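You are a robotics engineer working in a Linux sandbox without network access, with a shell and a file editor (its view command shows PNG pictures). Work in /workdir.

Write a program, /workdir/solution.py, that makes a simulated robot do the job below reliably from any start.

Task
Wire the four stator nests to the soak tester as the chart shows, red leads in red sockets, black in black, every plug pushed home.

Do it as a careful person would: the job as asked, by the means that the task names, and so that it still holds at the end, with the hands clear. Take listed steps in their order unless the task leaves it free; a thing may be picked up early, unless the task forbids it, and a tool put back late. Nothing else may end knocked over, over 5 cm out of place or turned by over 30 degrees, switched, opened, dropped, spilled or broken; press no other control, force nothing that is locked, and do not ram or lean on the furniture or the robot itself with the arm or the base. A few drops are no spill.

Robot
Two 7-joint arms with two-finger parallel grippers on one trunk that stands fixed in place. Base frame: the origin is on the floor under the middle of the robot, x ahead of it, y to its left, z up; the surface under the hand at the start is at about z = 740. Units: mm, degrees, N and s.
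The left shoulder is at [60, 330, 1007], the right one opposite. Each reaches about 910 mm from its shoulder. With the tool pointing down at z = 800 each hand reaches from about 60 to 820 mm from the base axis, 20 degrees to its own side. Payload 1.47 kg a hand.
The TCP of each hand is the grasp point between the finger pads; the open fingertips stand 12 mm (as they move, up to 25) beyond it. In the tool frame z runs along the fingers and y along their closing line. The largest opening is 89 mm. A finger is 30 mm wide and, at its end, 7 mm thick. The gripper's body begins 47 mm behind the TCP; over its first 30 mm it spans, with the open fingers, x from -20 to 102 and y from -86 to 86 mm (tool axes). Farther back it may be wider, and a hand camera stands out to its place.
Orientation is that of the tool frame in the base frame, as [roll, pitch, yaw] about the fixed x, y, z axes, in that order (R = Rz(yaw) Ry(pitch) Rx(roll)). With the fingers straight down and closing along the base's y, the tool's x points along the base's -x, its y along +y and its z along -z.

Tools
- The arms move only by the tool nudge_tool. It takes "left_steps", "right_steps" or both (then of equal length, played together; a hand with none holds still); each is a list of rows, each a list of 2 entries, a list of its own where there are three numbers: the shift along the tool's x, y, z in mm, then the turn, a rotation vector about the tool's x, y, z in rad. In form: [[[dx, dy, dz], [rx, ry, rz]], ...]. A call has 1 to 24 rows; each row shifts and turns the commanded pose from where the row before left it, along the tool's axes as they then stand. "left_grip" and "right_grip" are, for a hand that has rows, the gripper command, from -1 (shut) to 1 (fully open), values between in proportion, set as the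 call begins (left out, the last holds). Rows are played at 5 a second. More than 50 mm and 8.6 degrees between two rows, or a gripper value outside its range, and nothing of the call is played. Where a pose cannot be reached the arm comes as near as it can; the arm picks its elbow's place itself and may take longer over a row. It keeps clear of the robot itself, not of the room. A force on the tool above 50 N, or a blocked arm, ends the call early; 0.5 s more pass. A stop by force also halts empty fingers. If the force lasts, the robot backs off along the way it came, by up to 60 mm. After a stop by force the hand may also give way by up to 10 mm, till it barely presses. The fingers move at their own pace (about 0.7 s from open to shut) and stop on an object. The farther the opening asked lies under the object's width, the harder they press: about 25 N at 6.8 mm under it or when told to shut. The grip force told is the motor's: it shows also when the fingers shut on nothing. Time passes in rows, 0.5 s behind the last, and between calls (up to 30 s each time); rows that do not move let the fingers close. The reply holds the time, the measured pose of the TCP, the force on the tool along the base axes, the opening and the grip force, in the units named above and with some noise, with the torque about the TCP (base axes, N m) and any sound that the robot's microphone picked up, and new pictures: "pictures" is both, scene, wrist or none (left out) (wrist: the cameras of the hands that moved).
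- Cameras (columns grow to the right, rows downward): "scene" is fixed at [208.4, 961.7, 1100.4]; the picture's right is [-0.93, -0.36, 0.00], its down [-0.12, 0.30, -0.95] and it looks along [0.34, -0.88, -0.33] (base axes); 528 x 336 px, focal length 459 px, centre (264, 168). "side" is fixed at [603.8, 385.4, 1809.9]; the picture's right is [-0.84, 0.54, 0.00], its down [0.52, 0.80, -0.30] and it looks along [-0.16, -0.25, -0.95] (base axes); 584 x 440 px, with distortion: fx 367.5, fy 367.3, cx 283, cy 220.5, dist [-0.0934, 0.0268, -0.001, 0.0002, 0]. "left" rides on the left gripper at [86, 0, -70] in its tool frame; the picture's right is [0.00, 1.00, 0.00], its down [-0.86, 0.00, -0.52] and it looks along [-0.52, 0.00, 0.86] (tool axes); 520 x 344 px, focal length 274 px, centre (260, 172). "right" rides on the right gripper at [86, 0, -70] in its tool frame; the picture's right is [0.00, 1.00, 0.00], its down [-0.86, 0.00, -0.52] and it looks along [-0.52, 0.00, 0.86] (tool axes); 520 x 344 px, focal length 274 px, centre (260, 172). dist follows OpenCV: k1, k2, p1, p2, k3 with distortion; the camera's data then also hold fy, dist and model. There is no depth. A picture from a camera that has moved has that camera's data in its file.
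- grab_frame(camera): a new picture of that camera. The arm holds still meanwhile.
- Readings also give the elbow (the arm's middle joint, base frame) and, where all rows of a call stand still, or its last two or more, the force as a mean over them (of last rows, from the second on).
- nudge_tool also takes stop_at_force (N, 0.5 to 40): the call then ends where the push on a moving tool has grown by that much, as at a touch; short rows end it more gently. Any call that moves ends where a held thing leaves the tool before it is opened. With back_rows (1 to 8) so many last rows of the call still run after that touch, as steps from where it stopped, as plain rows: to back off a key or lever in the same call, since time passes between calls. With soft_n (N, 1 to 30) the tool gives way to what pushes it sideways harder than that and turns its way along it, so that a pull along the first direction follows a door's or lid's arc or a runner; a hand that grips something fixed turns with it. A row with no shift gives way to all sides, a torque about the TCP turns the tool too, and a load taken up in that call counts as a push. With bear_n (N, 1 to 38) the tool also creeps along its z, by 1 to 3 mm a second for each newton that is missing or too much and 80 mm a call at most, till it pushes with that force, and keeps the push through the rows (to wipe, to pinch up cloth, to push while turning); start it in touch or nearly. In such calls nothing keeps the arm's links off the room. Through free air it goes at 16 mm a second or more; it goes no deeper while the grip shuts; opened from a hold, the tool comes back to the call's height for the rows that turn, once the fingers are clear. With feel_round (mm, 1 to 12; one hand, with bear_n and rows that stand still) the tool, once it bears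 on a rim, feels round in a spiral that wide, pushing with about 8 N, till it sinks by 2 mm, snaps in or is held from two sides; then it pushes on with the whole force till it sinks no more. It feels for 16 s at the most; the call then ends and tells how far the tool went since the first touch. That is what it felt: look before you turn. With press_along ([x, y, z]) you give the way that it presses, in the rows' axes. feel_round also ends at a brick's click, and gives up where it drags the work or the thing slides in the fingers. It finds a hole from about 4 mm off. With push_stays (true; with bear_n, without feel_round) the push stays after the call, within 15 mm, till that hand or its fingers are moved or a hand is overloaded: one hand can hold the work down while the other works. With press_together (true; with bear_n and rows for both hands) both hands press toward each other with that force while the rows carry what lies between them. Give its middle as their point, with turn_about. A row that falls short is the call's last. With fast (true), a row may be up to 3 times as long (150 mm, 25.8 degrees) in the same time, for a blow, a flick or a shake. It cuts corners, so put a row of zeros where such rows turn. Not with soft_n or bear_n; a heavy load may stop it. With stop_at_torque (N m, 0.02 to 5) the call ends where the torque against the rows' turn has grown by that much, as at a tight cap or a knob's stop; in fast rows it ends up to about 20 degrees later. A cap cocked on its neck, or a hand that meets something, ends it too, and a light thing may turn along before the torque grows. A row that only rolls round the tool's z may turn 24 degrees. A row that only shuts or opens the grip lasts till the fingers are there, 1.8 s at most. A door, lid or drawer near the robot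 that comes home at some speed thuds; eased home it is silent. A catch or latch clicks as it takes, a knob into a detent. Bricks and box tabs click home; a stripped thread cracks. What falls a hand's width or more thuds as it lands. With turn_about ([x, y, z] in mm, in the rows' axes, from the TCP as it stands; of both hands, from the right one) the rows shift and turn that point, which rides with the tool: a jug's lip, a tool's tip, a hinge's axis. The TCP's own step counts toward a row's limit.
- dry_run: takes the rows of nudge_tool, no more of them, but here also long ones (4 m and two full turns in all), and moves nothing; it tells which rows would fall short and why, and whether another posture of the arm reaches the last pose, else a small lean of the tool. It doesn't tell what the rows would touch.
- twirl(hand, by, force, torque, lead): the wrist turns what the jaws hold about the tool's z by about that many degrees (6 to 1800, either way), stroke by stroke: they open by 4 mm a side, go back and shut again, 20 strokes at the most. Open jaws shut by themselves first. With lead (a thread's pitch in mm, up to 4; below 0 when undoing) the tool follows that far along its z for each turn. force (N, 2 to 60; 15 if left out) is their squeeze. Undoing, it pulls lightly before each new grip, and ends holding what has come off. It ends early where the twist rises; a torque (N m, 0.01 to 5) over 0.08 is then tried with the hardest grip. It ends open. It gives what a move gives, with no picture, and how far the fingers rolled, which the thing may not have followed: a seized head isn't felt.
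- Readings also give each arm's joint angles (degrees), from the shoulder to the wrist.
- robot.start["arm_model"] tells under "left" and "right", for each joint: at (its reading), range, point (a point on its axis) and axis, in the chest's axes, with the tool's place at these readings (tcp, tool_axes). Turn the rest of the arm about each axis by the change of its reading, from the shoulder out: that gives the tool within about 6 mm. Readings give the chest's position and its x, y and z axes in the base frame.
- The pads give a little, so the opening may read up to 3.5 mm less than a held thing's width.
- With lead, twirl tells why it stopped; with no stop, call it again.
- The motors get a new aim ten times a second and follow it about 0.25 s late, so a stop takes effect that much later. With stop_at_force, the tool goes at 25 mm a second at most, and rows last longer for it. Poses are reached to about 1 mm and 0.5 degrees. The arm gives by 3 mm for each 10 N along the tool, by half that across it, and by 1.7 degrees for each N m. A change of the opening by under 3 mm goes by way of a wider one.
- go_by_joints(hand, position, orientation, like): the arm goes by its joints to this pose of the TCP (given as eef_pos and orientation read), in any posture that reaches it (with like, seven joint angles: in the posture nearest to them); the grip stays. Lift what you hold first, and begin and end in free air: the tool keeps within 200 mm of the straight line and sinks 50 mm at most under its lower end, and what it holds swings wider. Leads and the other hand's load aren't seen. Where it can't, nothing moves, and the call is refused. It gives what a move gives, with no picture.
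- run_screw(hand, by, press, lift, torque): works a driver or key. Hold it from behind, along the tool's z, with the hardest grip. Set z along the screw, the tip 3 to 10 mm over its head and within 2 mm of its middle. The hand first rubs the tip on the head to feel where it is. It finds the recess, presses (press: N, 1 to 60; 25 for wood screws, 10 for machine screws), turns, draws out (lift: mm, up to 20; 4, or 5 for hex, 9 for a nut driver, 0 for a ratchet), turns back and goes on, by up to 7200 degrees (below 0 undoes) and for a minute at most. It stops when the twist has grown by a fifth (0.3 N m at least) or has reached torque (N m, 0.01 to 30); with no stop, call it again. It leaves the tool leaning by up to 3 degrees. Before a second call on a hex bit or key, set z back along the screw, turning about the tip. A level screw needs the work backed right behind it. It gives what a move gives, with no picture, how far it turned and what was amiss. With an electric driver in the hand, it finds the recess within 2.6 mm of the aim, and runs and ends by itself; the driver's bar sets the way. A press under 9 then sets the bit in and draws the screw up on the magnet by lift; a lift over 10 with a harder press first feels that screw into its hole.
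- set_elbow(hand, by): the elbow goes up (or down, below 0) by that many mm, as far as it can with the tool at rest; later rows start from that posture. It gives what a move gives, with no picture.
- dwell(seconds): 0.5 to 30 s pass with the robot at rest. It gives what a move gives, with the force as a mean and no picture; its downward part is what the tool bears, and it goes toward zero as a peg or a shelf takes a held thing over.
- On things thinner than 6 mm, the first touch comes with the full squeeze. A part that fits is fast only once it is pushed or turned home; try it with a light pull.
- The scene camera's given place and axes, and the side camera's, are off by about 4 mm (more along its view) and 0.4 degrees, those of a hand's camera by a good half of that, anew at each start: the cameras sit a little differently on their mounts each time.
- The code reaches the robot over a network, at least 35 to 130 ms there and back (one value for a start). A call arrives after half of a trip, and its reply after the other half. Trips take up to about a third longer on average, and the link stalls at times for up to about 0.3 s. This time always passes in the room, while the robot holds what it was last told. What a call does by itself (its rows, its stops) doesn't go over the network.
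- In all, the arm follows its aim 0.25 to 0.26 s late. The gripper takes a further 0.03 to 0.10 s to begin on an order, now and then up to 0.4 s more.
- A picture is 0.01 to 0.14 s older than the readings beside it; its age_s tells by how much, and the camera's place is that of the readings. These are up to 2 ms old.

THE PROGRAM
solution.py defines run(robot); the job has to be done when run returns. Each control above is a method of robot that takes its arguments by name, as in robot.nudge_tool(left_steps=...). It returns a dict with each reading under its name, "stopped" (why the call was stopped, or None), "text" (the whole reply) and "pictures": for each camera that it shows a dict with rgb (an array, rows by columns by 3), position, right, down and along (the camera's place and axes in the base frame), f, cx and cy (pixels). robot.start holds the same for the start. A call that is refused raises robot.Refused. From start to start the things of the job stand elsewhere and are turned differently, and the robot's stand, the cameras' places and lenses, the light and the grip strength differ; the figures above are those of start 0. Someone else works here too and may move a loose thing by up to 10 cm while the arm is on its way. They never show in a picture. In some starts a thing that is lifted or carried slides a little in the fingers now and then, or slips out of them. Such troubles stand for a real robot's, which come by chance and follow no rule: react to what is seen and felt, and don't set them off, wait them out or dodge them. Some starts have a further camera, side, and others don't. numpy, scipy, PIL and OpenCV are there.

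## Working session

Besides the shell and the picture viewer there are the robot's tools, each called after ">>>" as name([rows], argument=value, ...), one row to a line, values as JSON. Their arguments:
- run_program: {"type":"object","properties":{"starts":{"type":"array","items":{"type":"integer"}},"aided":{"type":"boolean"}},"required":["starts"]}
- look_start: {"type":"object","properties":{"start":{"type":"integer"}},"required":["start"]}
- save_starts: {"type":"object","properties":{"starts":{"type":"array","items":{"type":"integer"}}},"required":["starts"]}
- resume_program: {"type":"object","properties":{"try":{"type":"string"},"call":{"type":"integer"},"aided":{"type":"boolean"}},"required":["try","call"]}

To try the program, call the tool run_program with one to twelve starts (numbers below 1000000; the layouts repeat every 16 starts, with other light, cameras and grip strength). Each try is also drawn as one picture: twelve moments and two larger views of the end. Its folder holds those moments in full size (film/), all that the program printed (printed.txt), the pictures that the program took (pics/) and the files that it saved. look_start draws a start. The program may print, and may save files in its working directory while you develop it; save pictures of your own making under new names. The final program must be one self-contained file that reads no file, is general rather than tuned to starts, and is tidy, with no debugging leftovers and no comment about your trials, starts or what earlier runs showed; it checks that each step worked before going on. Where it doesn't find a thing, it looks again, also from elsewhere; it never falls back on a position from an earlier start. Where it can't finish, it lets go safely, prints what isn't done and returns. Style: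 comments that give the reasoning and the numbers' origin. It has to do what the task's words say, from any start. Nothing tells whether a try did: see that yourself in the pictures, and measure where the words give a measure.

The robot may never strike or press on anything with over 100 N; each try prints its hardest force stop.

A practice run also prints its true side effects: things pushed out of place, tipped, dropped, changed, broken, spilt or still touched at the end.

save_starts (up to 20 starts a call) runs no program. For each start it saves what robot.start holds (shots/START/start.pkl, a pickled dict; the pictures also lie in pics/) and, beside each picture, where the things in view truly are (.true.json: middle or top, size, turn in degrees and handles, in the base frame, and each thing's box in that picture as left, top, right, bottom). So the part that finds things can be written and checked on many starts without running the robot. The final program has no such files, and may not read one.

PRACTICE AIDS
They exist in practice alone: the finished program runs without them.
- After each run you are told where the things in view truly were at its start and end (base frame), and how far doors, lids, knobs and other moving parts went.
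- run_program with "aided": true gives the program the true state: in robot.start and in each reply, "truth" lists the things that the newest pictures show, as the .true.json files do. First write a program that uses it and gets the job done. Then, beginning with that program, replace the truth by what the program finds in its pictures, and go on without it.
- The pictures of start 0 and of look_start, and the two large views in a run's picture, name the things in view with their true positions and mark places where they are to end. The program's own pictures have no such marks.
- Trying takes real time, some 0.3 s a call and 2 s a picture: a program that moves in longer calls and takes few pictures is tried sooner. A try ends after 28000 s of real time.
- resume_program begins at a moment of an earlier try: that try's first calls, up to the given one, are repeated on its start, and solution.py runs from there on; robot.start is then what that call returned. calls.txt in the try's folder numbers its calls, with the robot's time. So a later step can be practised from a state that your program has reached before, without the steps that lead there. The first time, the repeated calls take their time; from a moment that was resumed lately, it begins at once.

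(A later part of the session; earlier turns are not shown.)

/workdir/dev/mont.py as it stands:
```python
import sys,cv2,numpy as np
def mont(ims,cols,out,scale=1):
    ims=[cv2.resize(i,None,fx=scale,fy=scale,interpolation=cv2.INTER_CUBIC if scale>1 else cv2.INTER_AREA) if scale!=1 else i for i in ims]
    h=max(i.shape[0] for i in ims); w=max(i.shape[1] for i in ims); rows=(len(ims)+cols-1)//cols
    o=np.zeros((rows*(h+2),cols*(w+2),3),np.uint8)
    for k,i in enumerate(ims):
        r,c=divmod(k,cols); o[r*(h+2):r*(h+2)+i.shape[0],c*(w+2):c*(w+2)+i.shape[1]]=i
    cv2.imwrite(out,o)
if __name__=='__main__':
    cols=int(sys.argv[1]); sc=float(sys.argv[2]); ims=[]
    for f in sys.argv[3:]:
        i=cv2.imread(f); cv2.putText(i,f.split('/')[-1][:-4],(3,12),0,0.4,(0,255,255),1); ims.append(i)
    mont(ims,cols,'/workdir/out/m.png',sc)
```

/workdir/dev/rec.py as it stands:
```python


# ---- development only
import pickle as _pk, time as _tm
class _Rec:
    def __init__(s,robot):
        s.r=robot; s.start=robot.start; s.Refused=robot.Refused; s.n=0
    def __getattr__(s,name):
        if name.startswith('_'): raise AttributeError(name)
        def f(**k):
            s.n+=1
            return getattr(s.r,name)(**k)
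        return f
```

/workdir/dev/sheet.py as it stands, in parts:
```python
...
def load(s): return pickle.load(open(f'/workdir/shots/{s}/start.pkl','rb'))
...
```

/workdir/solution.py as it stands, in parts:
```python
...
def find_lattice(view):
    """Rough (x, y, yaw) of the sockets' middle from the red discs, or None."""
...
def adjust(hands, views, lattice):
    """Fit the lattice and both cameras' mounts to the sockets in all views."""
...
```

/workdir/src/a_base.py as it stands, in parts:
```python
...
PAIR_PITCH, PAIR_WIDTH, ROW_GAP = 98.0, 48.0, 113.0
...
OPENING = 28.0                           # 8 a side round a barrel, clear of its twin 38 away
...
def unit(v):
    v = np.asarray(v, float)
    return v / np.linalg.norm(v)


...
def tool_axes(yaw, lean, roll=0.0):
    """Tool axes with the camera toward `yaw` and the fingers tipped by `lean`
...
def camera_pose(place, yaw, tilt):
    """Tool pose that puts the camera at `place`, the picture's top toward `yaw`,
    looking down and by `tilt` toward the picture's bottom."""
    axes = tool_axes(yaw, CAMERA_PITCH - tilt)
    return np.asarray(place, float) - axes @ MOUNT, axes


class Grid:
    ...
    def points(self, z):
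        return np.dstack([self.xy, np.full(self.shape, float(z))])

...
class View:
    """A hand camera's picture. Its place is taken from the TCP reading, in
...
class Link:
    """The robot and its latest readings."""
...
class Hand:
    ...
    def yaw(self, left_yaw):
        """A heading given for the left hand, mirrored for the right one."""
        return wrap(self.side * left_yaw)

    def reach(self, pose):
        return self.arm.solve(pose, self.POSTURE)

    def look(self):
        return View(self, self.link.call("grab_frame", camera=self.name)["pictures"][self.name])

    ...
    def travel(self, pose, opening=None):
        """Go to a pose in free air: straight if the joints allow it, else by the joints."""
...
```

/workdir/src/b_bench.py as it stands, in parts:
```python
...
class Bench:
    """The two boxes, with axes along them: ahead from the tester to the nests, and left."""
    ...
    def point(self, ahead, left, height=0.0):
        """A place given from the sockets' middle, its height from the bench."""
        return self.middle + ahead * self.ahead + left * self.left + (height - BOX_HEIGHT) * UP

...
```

```bash
cd /workdir
cat > dev/off.py <<'E'
import sys,glob,pickle,time; sys.path.insert(0,'/workdir/dev')
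exec(''.join(open(f).read() for f in sorted(glob.glob('/workdir/src/*.py'))),globals())
from mont import mont
class _R:
    def __init__(s,n=0): s.start=pickle.load(open(f'/workdir/shots/{n}/start.pkl','rb'))
def mkhands(n=0):
    link=Link(_R(n)); return [Hand(link,'left'),Hand(link,'right')]
def mkview(d):
    v=View.__new__(View); v.__dict__.update(d); return v
def bgr(a): return np.clip(a,0,255).astype(np.uint8)[...,::-1].copy()
def top(a): return a[::-1,::-1].copy()
np.set_printoptions(suppress=True,precision=2,linewidth=200)
E
python3 - <<'E'
exec(open('/workdir/dev/off.py').read())
H=mkhands()
def J(j): return None if j is None else np.degrees(j).round().astype(int).tolist()
for p in [([430,60,1120],180,30),([480,60,1100],180,25),([380,60,1100],180,35)]: print(p,J(H[0].reach(camera_pose(*p))))
for spec in [(-110,60,270,180,32),(-170,60,170,180,62),(-30,110,240,-90,0),(-30,-40,180,-90,45),(-40,80,240,-125,10),(0,300,300,-90,0),(0,440,300,-90,12),(-30,300,300,-90,10),(-30,440,300,-90,25),(-50,30,260,180,88)]:
    print(spec)
    for h in H:
      o=[]
      for x,y in[(510,-50),(510,110),(670,-50),(670,110)]:
        B=Bench([x,y,770,0,113,0,98,48]); a,l,z,yaw,tilt=spec
        o.append(J(h.reach(camera_pose(B.point(a,h.side*l,z),h.yaw(yaw),tilt))))
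      print('   ',[None if j is None else (j[3],j[6]) for j in o])
E
```

```text
([430, 60, 1120], 180, 30) [47, 11, -19, 90, 4, 80, -152]
([480, 60, 1100], 180, 25) [40, 24, -17, 77, 9, 86, -157]
([380, 60, 1100], 180, 35) [52, 0, -17, 107, -2, 70, -145]
(-110, 60, 270, 180, 32)
    [(105, -146), (123, -159), (60, -156), (84, -170)]
    [(118, -153), (95, -141), (78, -164), (35, -150)]
(-170, 60, 170, 180, 62)
    [(135, -97), (155, -111), (111, -130), (129, -146)]
    [(148, -103), (125, -97), (123, -138), (101, -127)]
(-30, 110, 240, -90, 0)
    [(132, -107), (134, -121), (94, -106), (95, -120)]
    [(135, -116), (128, -102), (96, -115), (90, -101)]
(-30, -40, 180, -90, 45)
    [(101, -51), (124, -59), (52, -64), (85, -77)]
    [(117, -55), (89, -49), (77, -72), None]
(-40, 80, 240, -125, 10)
    [(111, -121), (118, -136), (60, -120), (70, -135)]
    [(117, -130), (105, -115), (69, -130), (49, -113)]
(0, 300, 300, -90, 0)
    [(123, -117), (109, -135), (81, -116), (64, -125)]
    [(116, -128), (125, -111), (73, -122), (84, -111)]
(0, 440, 300, -90, 12)
    [(114, -125), (90, -145), (69, -122), None]
    [(101, -138), (119, -116), (48, -126), (76, -117)]
(-30, 300, 300, -90, 10)
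    [(129, -105), (117, -128), (90, -112), (77, -126)]
    [(123, -119), (131, -98), (84, -121), (92, -107)]
(-30, 440, 300, -90, 25)
    [(121, -111), (102, -140), (81, -119), (54, -131)]
    [(111, -129), (125, -101), (68, -128), (86, -113)]
(-50, 30, 260, 180, 88)
    [(117, -81), (134, -81), (90, -111), (109, -116)]
    [(129, -80), (107, -83), (103, -112), (78, -112)]
```

```bash
cd /workdir; cat >> src/a_base.py <<'E'

    def look_from(self, place, yaw, tilt):
        """A picture from about there: a place out of reach is drawn toward the shoulder."""
        place, home = np.array(place, float), self.arm.points[0] + [350.0, 0.0, 0.0]
        for _ in range(12):
            pose = camera_pose(place, yaw, tilt)
            if self.reach(pose) is not None:
                break
            place[:2] += 20 * unit((home - place)[:2])
        self.travel(pose, OPENING)
        return self.look()
E
cat > dev/e5.py <<'E'
def run(robot):
    t0=_tm.time(); link=Link(robot); hands=[Hand(link,'left'),Hand(link,'right')]; V={}
    def park(h): h.travel((np.array([380,h.side*400,1060.]),tool_axes(h.yaw(-135),0)),OPENING)
    park(hands[1])
    h=hands[0]; v=h.look_from([430,60,1120],180,30); V['first']=v
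    x,y,yaw=find_lattice(v); lat=np.array([x,y,770,yaw,ROW_GAP,0,PAIR_PITCH,PAIR_WIDTH]); B=Bench(lat)
    views=[(0,v)]
    for n,h in enumerate(hands):
        s=h.side
        for a,l,z,yaw,tilt in [(-110,60,270,180,32),(-170,60,170,180,62),(-30,-20,180,-90,45),(-30,110,240,-90,0)]:
            views.append((n,h.look_from(B.point(a,s*l,z),h.yaw(yaw),tilt)))
        for k,(a,l,z,yaw,tilt) in enumerate([(20,300,300,-90,5),(0,420,300,-90,25),(-100,400,300,-135,30)]):
            V[h.name,k]=h.look_from(B.point(a,s*l,z),h.yaw(yaw),tilt)
        if n==0:
            V['chart']=h.look_from(B.point(-50,30,260),180,88)
        park(h)
    V['cal']=views; V['lat0']=lat
    _pk.dump({k:(v.__dict__ if isinstance(v,View) else [(n,w.__dict__) for n,w in v] if k=='cal' else v) for k,v in V.items()},open('views.pkl','wb'))
    t=_tm.time(); lat=adjust(hands,views,lat); V['lat']=lat
    print(lat.round(1).tolist(),[ (h.camera_error*[1,1,1,57.3,57.3,57.3]).round(2).tolist() for h in hands],round(_tm.time()-t),round(_tm.time()-t0))
    _pk.dump({k:(v.__dict__ if isinstance(v,View) else [(n,w.__dict__) for n,w in v] if k=='cal' else v) for k,v in V.items()},open('views.pkl','wb'))
E
cat src/*.py dev/rec.py dev/e5.py > solution.py; python3 - <<'E'
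exec(open('/workdir/dev/off.py').read())
for s in range(16):
    H=mkhands(s); v=View(H[0],H[0].link.now['pictures']['left']); t=time.time(); r=find_lattice(v); print(s,r and np.round(r),round(time.time()-t,1),end='; ')
E
```

```text
0 [558.  68.   0.] 1.1; 1 None 0.5; 2 [614. -29.   0.] 0.5; 3 [516.  70.   0.] 0.5; 4 None 0.3; 5 [658.  72.   0.] 0.5; 6 [610. 121.   0.] 0.6; 7 [566. -29.   0.] 0.6; 8 [560. 120.   0.] 0.7; 9 [506.  73.   0.] 0.7; 10 [560.  72.   0.] 0.6; 11 [608.  69.   0.] 0.8; 12 [560.  69.   0.] 0.6; 13 [612.  71.   0.] 0.6; 14 [558.  24.   0.] 0.6; 15 [562.  71.   0.] 0.6; 
```

>>> run_program(starts=[1,7,9,14], aided=true)

```text
start 1: the program crashed; ended at 4 s after 5 calls; force stops 0; side effects: none; picture: runs/008_start1/film.png
truly, at the start (base frame, mm): red lead middle [558.0, 449.0, 743.0]; red plug middle [505.0, 354.0, 746.0], turned -19.0 degrees; red plug middle [540.0, 341.0, 746.0], turned -18.0 degrees; black lead middle [571.0, -338.0, 744.0]; black plug middle [502.0, -256.0, 746.0], turned 27.0 degrees; black plug middle [534.0, -232.0, 746.0], turned 26.0 degrees; red lead middle [586.0, -340.0, 744.0]; red plug middle [590.0, -232.0, 746.0], turned 152.0 degrees; red plug middle [630.0, -238.0, 746.0], turned 168.0 degrees; black lead middle [595.0, 489.0, 743.0]; black plug middle [600.0, 380.0, 746.0], turned -24.0 degrees; black plug middle [636.0, 388.0, 746.0], turned 21.0 degrees; red lead middle [712.0, 455.0, 743.0]; red plug middle [702.0, 346.0, 746.0], turned 9.0 degrees; red plug middle [739.0, 349.0, 746.0], turned 120.0 degrees; black lead middle [689.0, -332.0, 743.0]
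truly, at the end (base frame, mm): red lead middle [558.0, 449.0, 743.0]; red plug middle [505.0, 354.0, 746.0], turned -19.0 degrees; red plug middle [540.0, 341.0, 746.0], turned -18.0 degrees; black lead middle [571.0, -338.0, 744.0]; black plug middle [502.0, -256.0, 746.0], turned 27.0 degrees; black plug middle [534.0, -232.0, 746.0], turned 26.0 degrees; red lead middle [586.0, -340.0, 744.0]; red plug middle [590.0, -232.0, 746.0], turned 152.0 degrees; red plug middle [630.0, -238.0, 746.0], turned 168.0 degrees; black lead middle [595.0, 489.0, 743.0]; black plug middle [600.0, 380.0, 746.0], turned -24.0 degrees; black plug middle [636.0, 388.0, 746.0], turned 21.0 degrees; red lead middle [712.0, 455.0, 743.0]; red plug middle [702.0, 346.0, 746.0], turned 9.0 degrees; red plug middle [739.0, 349.0, 746.0], turned 120.0 degrees; black lead middle [689.0, -332.0, 743.0]
Traceback (most recent call last):
  File "solution.py", line 463, in run
    x,y,yaw=find_lattice(v); lat=np.array([x,y,770,yaw,ROW_GAP,0,PAIR_PITCH,PAIR_WIDTH]); B=Bench(lat)
    ^^^^^^^
TypeError: cannot unpack non-iterable NoneType object

start 7: the program ran to its end; ended at 44 s after 54 calls; force stops 0; side effects: none; picture: runs/008_start7/film.png
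truly, at the start (base frame, mm): red lead middle [373.0, 327.0, 742.0]; red plug middle [413.0, 225.0, 746.0], turned -149.0 degrees; red plug middle [445.0, 245.0, 746.0], turned -149.0 degrees; black lead middle [416.0, -432.0, 743.0]; black plug middle [418.0, -322.0, 746.0], turned -17.0 degrees; black plug middle [455.0, -329.0, 746.0], turned 177.0 degrees; red lead middle [487.0, -401.0, 743.0]; red plug middle [497.0, -292.0, 746.0], turned 172.0 degrees; red plug middle [534.0, -302.0, 746.0], turned -160.0 degrees; black lead middle [511.0, 371.0, 743.0]; black plug middle [496.0, 263.0, 746.0], turned 175.0 degrees; black plug middle [534.0, 264.0, 746.0], turned 12.0 degrees; red lead middle [675.0, 364.0, 743.0]; red plug middle [607.0, 278.0, 746.0], turned -23.0 degrees; red plug middle [641.0, 260.0, 746.0], turned 87.0 degrees; black lead middle [628.0, -415.0, 743.0]
truly, at the end (base frame, mm): red lead middle [373.0, 327.0, 742.0]; red plug middle [413.0, 225.0, 746.0], turned -149.0 degrees; red plug middle [445.0, 245.0, 746.0], turned -149.0 degrees; black lead middle [416.0, -432.0, 743.0]; black plug middle [418.0, -322.0, 746.0], turned -17.0 degrees; black plug middle [455.0, -329.0, 746.0], turned 177.0 degrees; red lead middle [487.0, -401.0, 743.0]; red plug middle [497.0, -292.0, 746.0], turned 172.0 degrees; red plug middle [534.0, -302.0, 746.0], turned -160.0 degrees; black lead middle [511.0, 371.0, 743.0]; black plug middle [496.0, 263.0, 746.0], turned 175.0 degrees; red lead middle [675.0, 364.0, 743.0]; red plug middle [607.0, 278.0, 746.0], turned -23.0 degrees; red plug middle [641.0, 260.0, 746.0], turned 87.0 degrees; black lead middle [628.0, -415.0, 743.0]; black plug middle [614.0, -306.0, 746.0], turned -9.0 degrees
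[560.8, -28.2, 770.2, -0.1, 113.2, 0.0, 98.0, 48.0] [[4.65, 3.16, -3.75, 0.23, -0.19, 0.11], [-0.15, -0.32, -2.36, 0.16, -0.04, -0.05]] 2 57

start 9: the program ran to its end; ended at 47 s after 54 calls; force stops 0; side effects: none; picture: runs/008_start9/film.png
truly, at the start (base frame, mm): red lead middle [383.0, 462.0, 743.0]; red plug middle [385.0, 352.0, 746.0], turned 17.0 degrees; red plug middle [422.0, 360.0, 746.0], turned 127.0 degrees; black lead middle [410.0, -320.0, 743.0]; black plug middle [371.0, -218.0, 746.0], turned 5.0 degrees; black plug middle [408.0, -211.0, 746.0], turned -161.0 degrees; red lead middle [498.0, -346.0, 743.0]; red plug middle [463.0, -243.0, 746.0], turned -164.0 degrees; red plug middle [500.0, -237.0, 746.0], turned -137.0 degrees; black lead middle [487.0, 492.0, 743.0]; black plug middle [472.0, 384.0, 746.0], turned 174.0 degrees; black plug middle [510.0, 385.0, 746.0], turned 149.0 degrees; red lead middle [508.0, 417.0, 746.0]; red plug middle [541.0, 316.0, 746.0], turned 37.0 degrees; red plug middle [576.0, 331.0, 746.0], turned -160.0 degrees; black lead middle [594.0, -337.0, 743.0]
truly, at the end (base frame, mm): red lead middle [383.0, 462.0, 743.0]; red plug middle [385.0, 352.0, 746.0], turned 17.0 degrees; red plug middle [422.0, 360.0, 746.0], turned 127.0 degrees; black lead middle [410.0, -320.0, 743.0]; black plug middle [371.0, -218.0, 746.0], turned 5.0 degrees; black plug middle [408.0, -211.0, 746.0], turned -161.0 degrees; red lead middle [498.0, -346.0, 743.0]; red plug middle [463.0, -243.0, 746.0], turned -164.0 degrees; red plug middle [500.0, -237.0, 746.0], turned -137.0 degrees; black lead middle [487.0, 492.0, 743.0]; black plug middle [472.0, 384.0, 746.0], turned 174.0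 degrees; red lead middle [508.0, 417.0, 746.0]; red plug middle [541.0, 316.0, 746.0], turned 37.0 degrees; red plug middle [576.0, 331.0, 746.0], turned -160.0 degrees; black lead middle [594.0, -337.0, 743.0]; black plug middle [555.0, -234.0, 746.0], turned 5.0 degrees
[510.2, 71.7, 769.7, -0.0, 113.3, 0.0, 98.2, 48.1] [[-4.13, -1.73, 2.2, -0.24, -0.04, 0.03], [0.48, 0.35, 2.03, -0.05, -0.23, -0.18]] 2 60

start 14: the program ran to its end; ended at 47 s after 54 calls; force stops 0; side effects: none; picture: runs/008_start14/film.png
truly, at the start (base frame, mm): red lead middle [434.0, 408.0, 744.0]; red plug middle [399.0, 305.0, 746.0], turned 171.0 degrees; red plug middle [434.0, 299.0, 746.0], turned 175.0 degrees; black lead middle [463.0, -351.0, 743.0]; black plug middle [403.0, -261.0, 746.0], turned 24.0 degrees; black plug middle [436.0, -243.0, 746.0], turned 24.0 degrees; red lead middle [504.0, -398.0, 743.0]; red plug middle [480.0, -284.0, 746.0], turned 171.0 degrees; red plug middle [537.0, -298.0, 746.0], turned -5.0 degrees; black lead middle [479.0, 369.0, 743.0]; black plug middle [522.0, 268.0, 746.0], turned -160.0 degrees; black plug middle [553.0, 290.0, 746.0], turned 45.0 degrees; red lead middle [628.0, 387.0, 743.0]; red plug middle [614.0, 279.0, 746.0], turned 8.0 degrees; red plug middle [652.0, 280.0, 746.0], turned 118.0 degrees; black lead middle [608.0, -395.0, 743.0]
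truly, at the end (base frame, mm): red lead middle [434.0, 408.0, 744.0]; red plug middle [399.0, 305.0, 746.0], turned 171.0 degrees; red plug middle [434.0, 299.0, 746.0], turned 175.0 degrees; black lead middle [463.0, -351.0, 743.0]; black plug middle [403.0, -261.0, 746.0], turned 24.0 degrees; black plug middle [436.0, -243.0, 746.0], turned 24.0 degrees; red lead middle [504.0, -398.0, 743.0]; red plug middle [480.0, -284.0, 746.0], turned 171.0 degrees; red plug middle [537.0, -298.0, 746.0], turned -5.0 degrees; black lead middle [479.0, 369.0, 743.0]; black plug middle [522.0, 268.0, 746.0], turned -160.0 degrees; black plug middle [553.0, 290.0, 746.0], turned 45.0 degrees; red lead middle [628.0, 387.0, 743.0]; red plug middle [614.0, 279.0, 746.0], turned 8.0 degrees; red plug middle [652.0, 280.0, 746.0], turned 118.0 degrees; black lead middle [608.0, -395.0, 743.0]
[560.5, 22.1, 770.2, -0.1, 113.6, 0.1, 98.4, 48.1] [[-1.47, -1.11, -3.98, 0.09, 0.01, 0.13], [-0.71, 1.28, -0.96, -0.42, -0.27, 0.09]] 2 59
```

```bash
cd /workdir; cat >> dev/off.py <<'E'
def loadviews(run):
    D=pickle.load(open(f'/workdir/runs/{run}/views.pkl','rb'))
    return {k:(mkview(v) if isinstance(v,dict) else [(n,mkview(w)) for n,w in v] if k=='cal' else v) for k,v in D.items()}
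E
python3 - <<'E'
exec(open('/workdir/dev/off.py').read())
ims=[cv2.imread(sorted(glob.glob('runs/008_start1/pics/*left.png'))[-1])]
V=loadviews('008_start9')
ims+=[bgr(V[k].rgb) for k in ['chart',('left',0),('left',1),('left',2),('right',0),('right',1),('right',2)]]
ims.append(bgr(loadviews('008_start7')['chart'].rgb))
mont(ims,3,'out/m.png')
E
```

```text
(no output)
```

View /workdir/out/m.png

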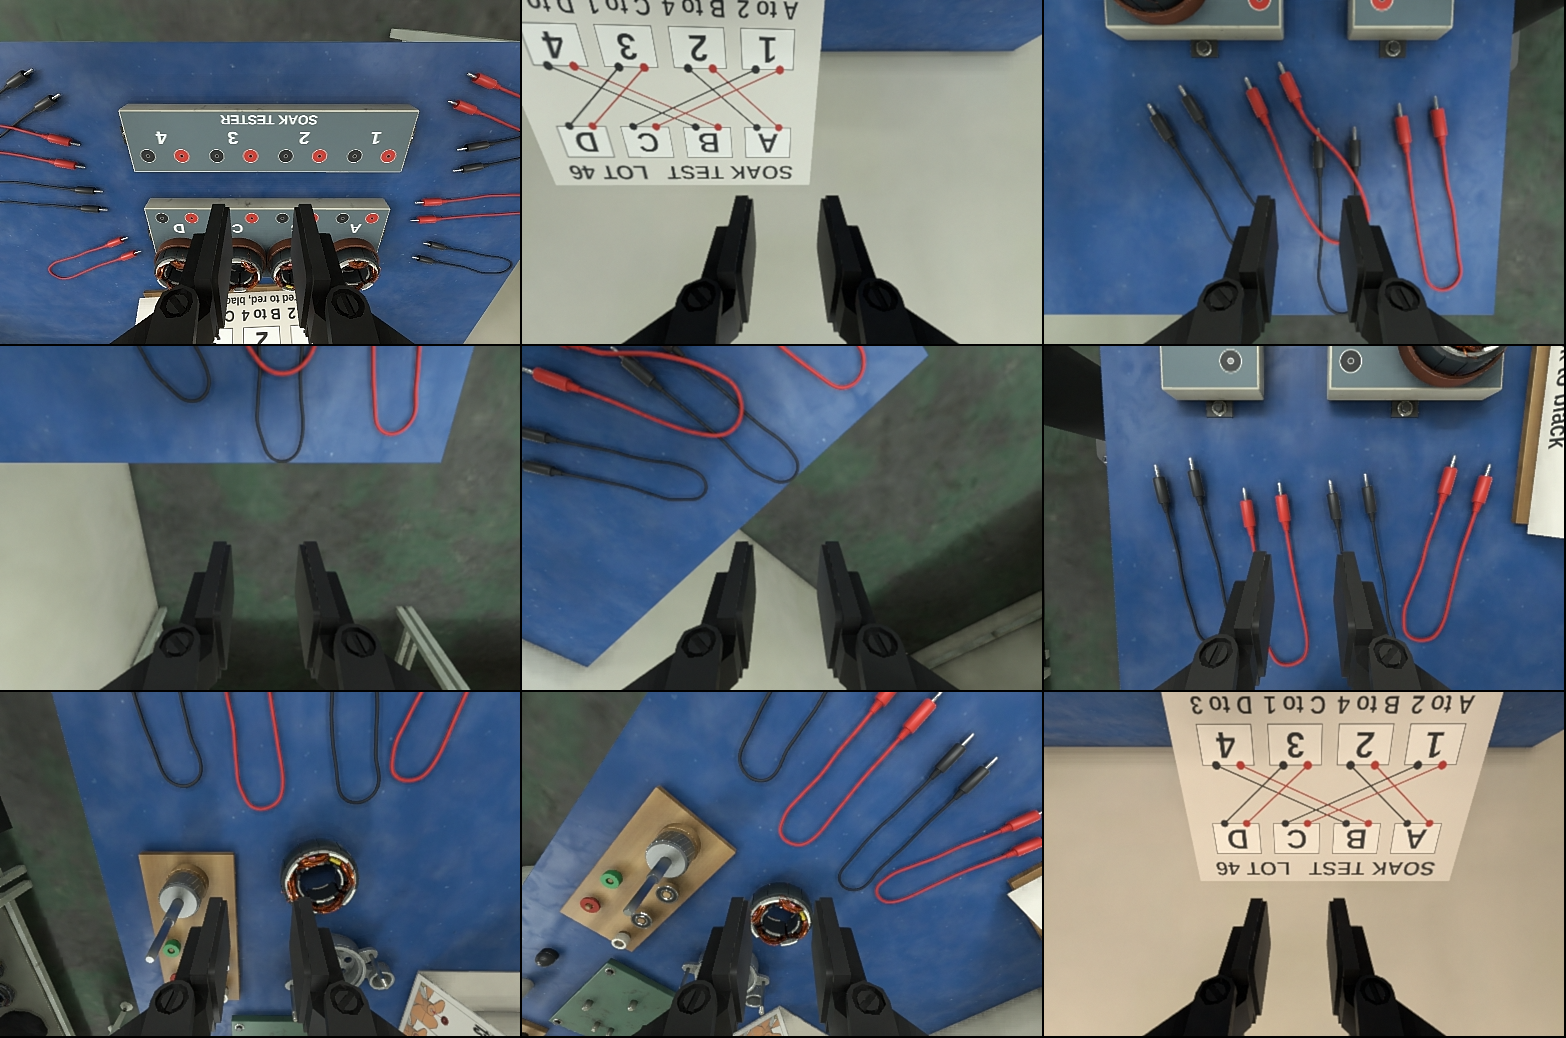

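```bash
cd /workdir && ls && ls src dev runs && cat src/a_base.py
```

```text
dev
out
pics
runs
shots
solution.py
src
start0
dev:
e1.py
e2.py
e3.py
e4.py
e5.py
geo.py
kin.py
lib0.py
mont.py
off.py
rec.py
sheet.py
t_ba.py

runs:
002_start0
003_start0
004_start0
005_start0
006_start0
007_start0
007_start1
007_start10
007_start14
007_start7
007_start9
008_start1
008_start14
008_start7
008_start9

src:
a_base.py
b_bench.py
"""Wire the four stator nests to the soak tester as the chart shows.

The hand cameras are calibrated on the sockets, the chart is read, and each
hand then wires the leads that lie on its side, one plug after the other.
A lying plug is taken with the hand leaning 60 degrees over its cord; a
quarter turn about the fingers' closing line then stands it upright, with
the hand 30 degrees off the vertical and the plug in view of its camera.
Units: mm, degrees (radians where named so), N.
"""
import itertools

import cv2
import numpy as np
from scipy import ndimage
from scipy.optimize import least_squares, linear_sum_assignment
from scipy.spatial.transform import Rotation

UP = np.array([0.0, 0.0, 1.0])

# The parts, as measured in close pictures.
PIN, BARREL, RELIEF = 14.0, 28.0, 10.0   # lengths along a plug, from its tip
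PLUG_RADIUS = 6.0
CORD = 335.0                             # from relief to relief
BOX_HEIGHT = 30.0
SOCKET_RADIUS = 9.4                      # inner edge of the white ring
PAIR_PITCH, PAIR_WIDTH, ROW_GAP = 98.0, 48.0, 113.0

# The hand, in its tool frame.
BENCH_Z = 740.0                          # from the robot's description; only a first guess
MOUNT = np.array([86.0, 0.0, -70.0])     # nominal place of the camera
CAMERA_PITCH = 31.1                      # between its view and the tool's z
FINGER_TIP, FINGER_HALF, FINGER_THICK = 25.0, 15.0, 7.0   # with openings up to 35
FULL_OPENING = 89.0
OPENING = 28.0                           # 8 a side round a barrel, clear of its twin 38 away


class Trouble(Exception):
    """A step did not work; the caller looks again and retries."""


# ---------------------------------------------------------------- geometry

def unit(v):
    v = np.asarray(v, float)
    return v / np.linalg.norm(v)


def heading(yaw):
    return np.array([np.cos(np.radians(yaw)), np.sin(np.radians(yaw)), 0.0])


def yaw_of(v):
    return float(np.degrees(np.arctan2(v[1], v[0])))


def wrap(angle):
    return (angle + 180.0) % 360.0 - 180.0


def turn(axis, angle):
    return Rotation.from_rotvec(np.radians(angle) * unit(axis)).as_matrix()


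def rotvec(matrix):
    return Rotation.from_matrix(matrix).as_rotvec()


def tool_axes(yaw, lean, roll=0.0):
    """Tool axes with the camera toward `yaw` and the fingers tipped by `lean`
    toward that side (below 0: away from it), then rolled about that heading."""
    h = heading(yaw)
    s, c = np.sin(np.radians(lean)), np.cos(np.radians(lean))
    x, z = c * h + s * UP, s * h - c * UP
    return turn(h, roll) @ np.stack([x, np.cross(z, x), z], 1)


def camera_pose(place, yaw, tilt):
    """Tool pose that puts the camera at `place`, the picture's top toward `yaw`,
    looking down and by `tilt` toward the picture's bottom."""
    axes = tool_axes(yaw, CAMERA_PITCH - tilt)
    return np.asarray(place, float) - axes @ MOUNT, axes


class Grid:
    """Cells on a level plane; rows run along the base's x, columns along its y."""

    def __init__(self, low, high, cell):
        self.low, self.cell = np.asarray(low, float)[:2], cell
        self.shape = tuple(np.ceil((np.asarray(high)[:2] - self.low) / cell).astype(int) + 1)
        self.xy = self.low + cell * np.moveaxis(np.indices(self.shape), 0, -1)

    @classmethod
    def around(cls, middle, half, cell):
        return cls(np.asarray(middle)[:2] - half, np.asarray(middle)[:2] + half, cell)

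    def points(self, z):
        return np.dstack([self.xy, np.full(self.shape, float(z))])

    def sample(self, values, points, outside=0.0, order=1):
        index = (np.asarray(points)[..., :2] - self.low) / self.cell
        flat = ndimage.map_coordinates(values, index.reshape(-1, 2).T, order=order, cval=outside)
        return flat.reshape(index.shape[:-1])


class View:
    """A hand camera's picture. Its place is taken from the TCP reading, in
    which all moves are made, and corrected by the hand's calibration."""

    def __init__(self, hand, picture):
        self.rgb = picture["rgb"].astype(np.float32)
        self.tcp, self.tool = hand.pose
        self.error = hand.camera_error
        u, _, v = np.linalg.svd(np.stack([picture[k] for k in ("right", "down", "along")], 1))
        self.given_axes = u @ v
        self.f = picture["f"]
        self.centre = np.array([picture["cx"], picture["cy"]]) - 0.5   # to pixel indices
        self.clear = self._outside_fingers(hand.opening)

    def placed(self, error=None):
        error = self.error if error is None else error
        return (self.tcp + self.tool @ (MOUNT + error[:3]),
                self.given_axes @ Rotation.from_rotvec(error[3:]).as_matrix())

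    def project(self, points, error=None):
        place, axes = self.placed(error)
        local = (np.asarray(points, float) - place) @ axes
        return self.centre + self.f * local[..., :2] / np.maximum(local[..., 2:], 1e-3)

    def _outside_fingers(self, opening):
        """Pixels not covered by the fingers and their links, with 3 mm to spare."""
        clear = np.ones(self.rgb.shape[:2], np.uint8)
        for side in (1, -1):
            for y0, y1, z0, z1 in ((-3, 12, -15, 28), (-3, 20, -25, 8), (-3, 45, -60, -12)):
                corners = np.array([[x, side * (opening / 2 + y), z] for x in (-18, 18)
                                    for y in (y0, y1) for z in (z0, z1)])
                pixels = self.project(self.tcp + corners @ self.tool.T)
                cv2.fillConvexPoly(clear, cv2.convexHull(pixels.astype(np.int32)), 0)
        return clear

    def at(self, points, image=None):
        """The picture's values where a 2-D array of points appears, and whether it is seen."""
        pixels = np.clip(self.project(points), -9, 9999).astype(np.float32)
        values = cv2.remap(self.rgb if image is None else image, pixels, None, cv2.INTER_LINEAR,
                           borderMode=cv2.BORDER_REPLICATE)
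        return values, cv2.remap(self.clear, pixels, None, cv2.INTER_NEAREST) > 0


# -------------------------------------------------------------------- arms

class Kinematics:
    """The arm's chain from robot.start["arm_model"], to plan within its reach."""

    def __init__(self, model, chest):
        self.zero = np.radians(model["at"])
        self.low, self.high = np.radians(model["range"]).T
        self.points = np.array(model["point"]) + chest
        self.axes = np.array([unit(a) for a in model["axis"]])
        self.tcp, self.tool = np.array(model["tcp"]) + chest, np.array(model["tool_axes"]).T
        self.cross = np.array([np.cross(np.eye(3), a) for a in self.axes])

    def forward(self, joints):
        d = (joints - self.zero)[:, None, None]
        turns = np.eye(3) + np.sin(d) * self.cross + (1 - np.cos(d)) * self.cross @ self.cross
        rot, shift = np.eye(3), np.zeros(3)
        points, axes = np.zeros((7, 3)), np.zeros((7, 3))
        for i in range(7):
            points[i], axes[i] = rot @ self.points[i] + shift, rot @ self.axes[i]
            rot = rot @ turns[i]
            shift = points[i] - rot @ self.points[i]
        return rot @ self.tcp + shift, rot @ self.tool, points, axes

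    def solve(self, pose, joints):
        """Joints (radians) near the given ones that reach the pose, or None.
        They stay 4 degrees inside their range, and the elbow stays bent by 30:
        at 21 the arm is straight and can no longer correct its aim."""
        low, high = self.low + np.radians(4), self.high - np.radians(4)
        low[3] = np.radians(30)
        joints, best = np.clip(joints, low, high), np.inf
        for step in range(40):
            tcp, tool, points, axes = self.forward(joints)
            miss = np.r_[(pose[0] - tcp) / 300, rotvec(pose[1] @ tool.T)]
            size = np.abs(miss).max()
            if size < 2e-3:
                return joints
            if step > 8 and size > 0.98 * best:
                break
            best = min(best, size)
            jacobian = np.vstack([np.cross(axes, tcp - points).T / 300, axes.T])
            for _ in range(2):   # once more without the joints that push against their ends
                move = jacobian.T @ np.linalg.solve(jacobian @ jacobian.T + 1e-3 * np.eye(6), miss)
                jacobian[:, ((joints <= low) & (move < 0)) | ((joints >= high) & (move > 0))] = 0
            joints = np.clip(joints + move * min(1.0, 0.4 / np.abs(move).max()), low, high)
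        return None


class Link:
    """The robot and its latest readings."""

    def __init__(self, robot):
        self.robot, self.now = robot, dict(robot.start)

    def call(self, control, **arguments):
        reply = getattr(self.robot, control)(**arguments)
        self.now.update(reply)
        return reply


class Hand:
    STILL = [[0.0, 0.0, 0.0], [0.0, 0.0, 0.0]]
    POSTURE = np.radians([30, 25, -25, 110, 25, 70, -130])   # elbow up and a little out

    def __init__(self, link, name):
        self.link, self.name = link, name
        self.side = 1 if name == "left" else -1
        self.arm = Kinematics(link.now["arm_model"][name], np.array(link.now["chest position"]))
        self.camera_error = np.zeros(6)   # shift in tool axes, turn (radians) in the camera's

    def _reading(self, key):
        return np.array(self.link.now[f"{self.name}_{key}"], float)

    @property
    def pose(self):
        angles = self._reading("orientation")
        return self._reading("eef_pos"), Rotation.from_euler("xyz", angles, degrees=True).as_matrix()

    @property
    def opening(self):
        return float(self._reading("grip_width"))

    @property
    def force(self):
        return self._reading("ft_force")

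    @property
    def joints(self):
        return np.radians(self._reading("joint angles"))

    def yaw(self, left_yaw):
        """A heading given for the left hand, mirrored for the right one."""
        return wrap(self.side * left_yaw)

    def reach(self, pose):
        return self.arm.solve(pose, self.POSTURE)

    def look(self):
        return View(self, self.link.call("grab_frame", camera=self.name)["pictures"][self.name])

    def _rows(self, way, step, angle):
        (place, axes), rows = self.pose, []
        for goal, goal_axes in way:
            spin = rotvec(axes.T @ goal_axes)
            n = max(1, int(np.ceil(max(np.linalg.norm(goal - place) / step,
                                       np.degrees(np.linalg.norm(spin)) / angle))))
            for _ in range(n):
                rows.append([(axes.T @ (goal - place) / n).tolist(), (spin / n).tolist()])
                axes = axes @ Rotation.from_rotvec(spin / n).as_matrix()
            place = goal
        return rows

    def play(self, rows, opening=None, **options):
        """Play rows; the reply is that of the last call made."""
        if opening is not None:
            options[f"{self.name}_grip"] = 2 * opening / FULL_OPENING - 1
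        for i in range(0, len(rows), 24):
            reply = self.link.call("nudge_tool", **{f"{self.name}_steps": rows[i:i + 24]}, **options)
            if reply["stopped"]:
                break
        return reply

    def can_follow(self, way):
        reply = self.link.robot.dry_run(**{f"{self.name}_steps": self._rows(way, 150, 30)[:24]})
        return "fall short" not in reply["text"]

    def move(self, *way, opening=None, step=40.0, angle=8.0):
        """Go through the poses in straight lines; a last still row lets the arm settle."""
        reply = self.play(self._rows(way, step, angle) + [self.STILL], opening)
        if reply["stopped"]:
            raise Trouble(f"the {self.name} hand was stopped: {reply['stopped']}")

    def settle(self, pose, tolerance=0.5):
        """Correct the aim until the measured pose is the wanted one."""
        for _ in range(4):
            place, axes = self.pose
            if (np.linalg.norm(pose[0] - place) < tolerance
                    and np.degrees(np.linalg.norm(rotvec(axes.T @ pose[1]))) < 0.6):
                return
            self.move(pose)
        if np.linalg.norm(pose[0] - self.pose[0]) > tolerance + 1.5:
            raise Trouble(f"the {self.name} hand does not get to its place")

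    def shift(self, by, step=40.0, rest=1, **options):
        """Shift the aim by a vector in base axes, whatever the tool bears on."""
        place, axes = self.pose
        rows = self._rows([(place + by, axes)], step, 8.0)
        return self.play(rows + [self.STILL] * rest, **options)

    def grip(self, opening):
        self.play([self.STILL], opening)

    def travel(self, pose, opening=None):
        """Go to a pose in free air: straight if the joints allow it, else by the joints."""
        joints = self.reach(pose)
        twisted = joints is not None and abs(self.joints[2] - joints[2]) > np.radians(50)
        if twisted or not self.can_follow([pose]):
            if joints is None:
                raise Trouble(f"a pose is out of the {self.name} hand's reach")
            try:
                angles = Rotation.from_matrix(pose[1]).as_euler("xyz", degrees=True)
                self.link.call("go_by_joints", hand=self.name, position=pose[0].tolist(),
                               orientation=angles.tolist(), like=np.degrees(joints).tolist())
            except self.link.robot.Refused as why:
                if not self.can_follow([pose]):
                    raise Trouble(f"the {self.name} hand finds no way: {why}") from None
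        self.move(pose, opening=opening)

    def look_from(self, place, yaw, tilt):
        """A picture from about there: a place out of reach is drawn toward the shoulder."""
        place, home = np.array(place, float), self.arm.points[0] + [350.0, 0.0, 0.0]
        for _ in range(12):
            pose = camera_pose(place, yaw, tilt)
            if self.reach(pose) is not None:
                break
            place[:2] += 20 * unit((home - place)[:2])
        self.travel(pose, OPENING)
        return self.look()
```

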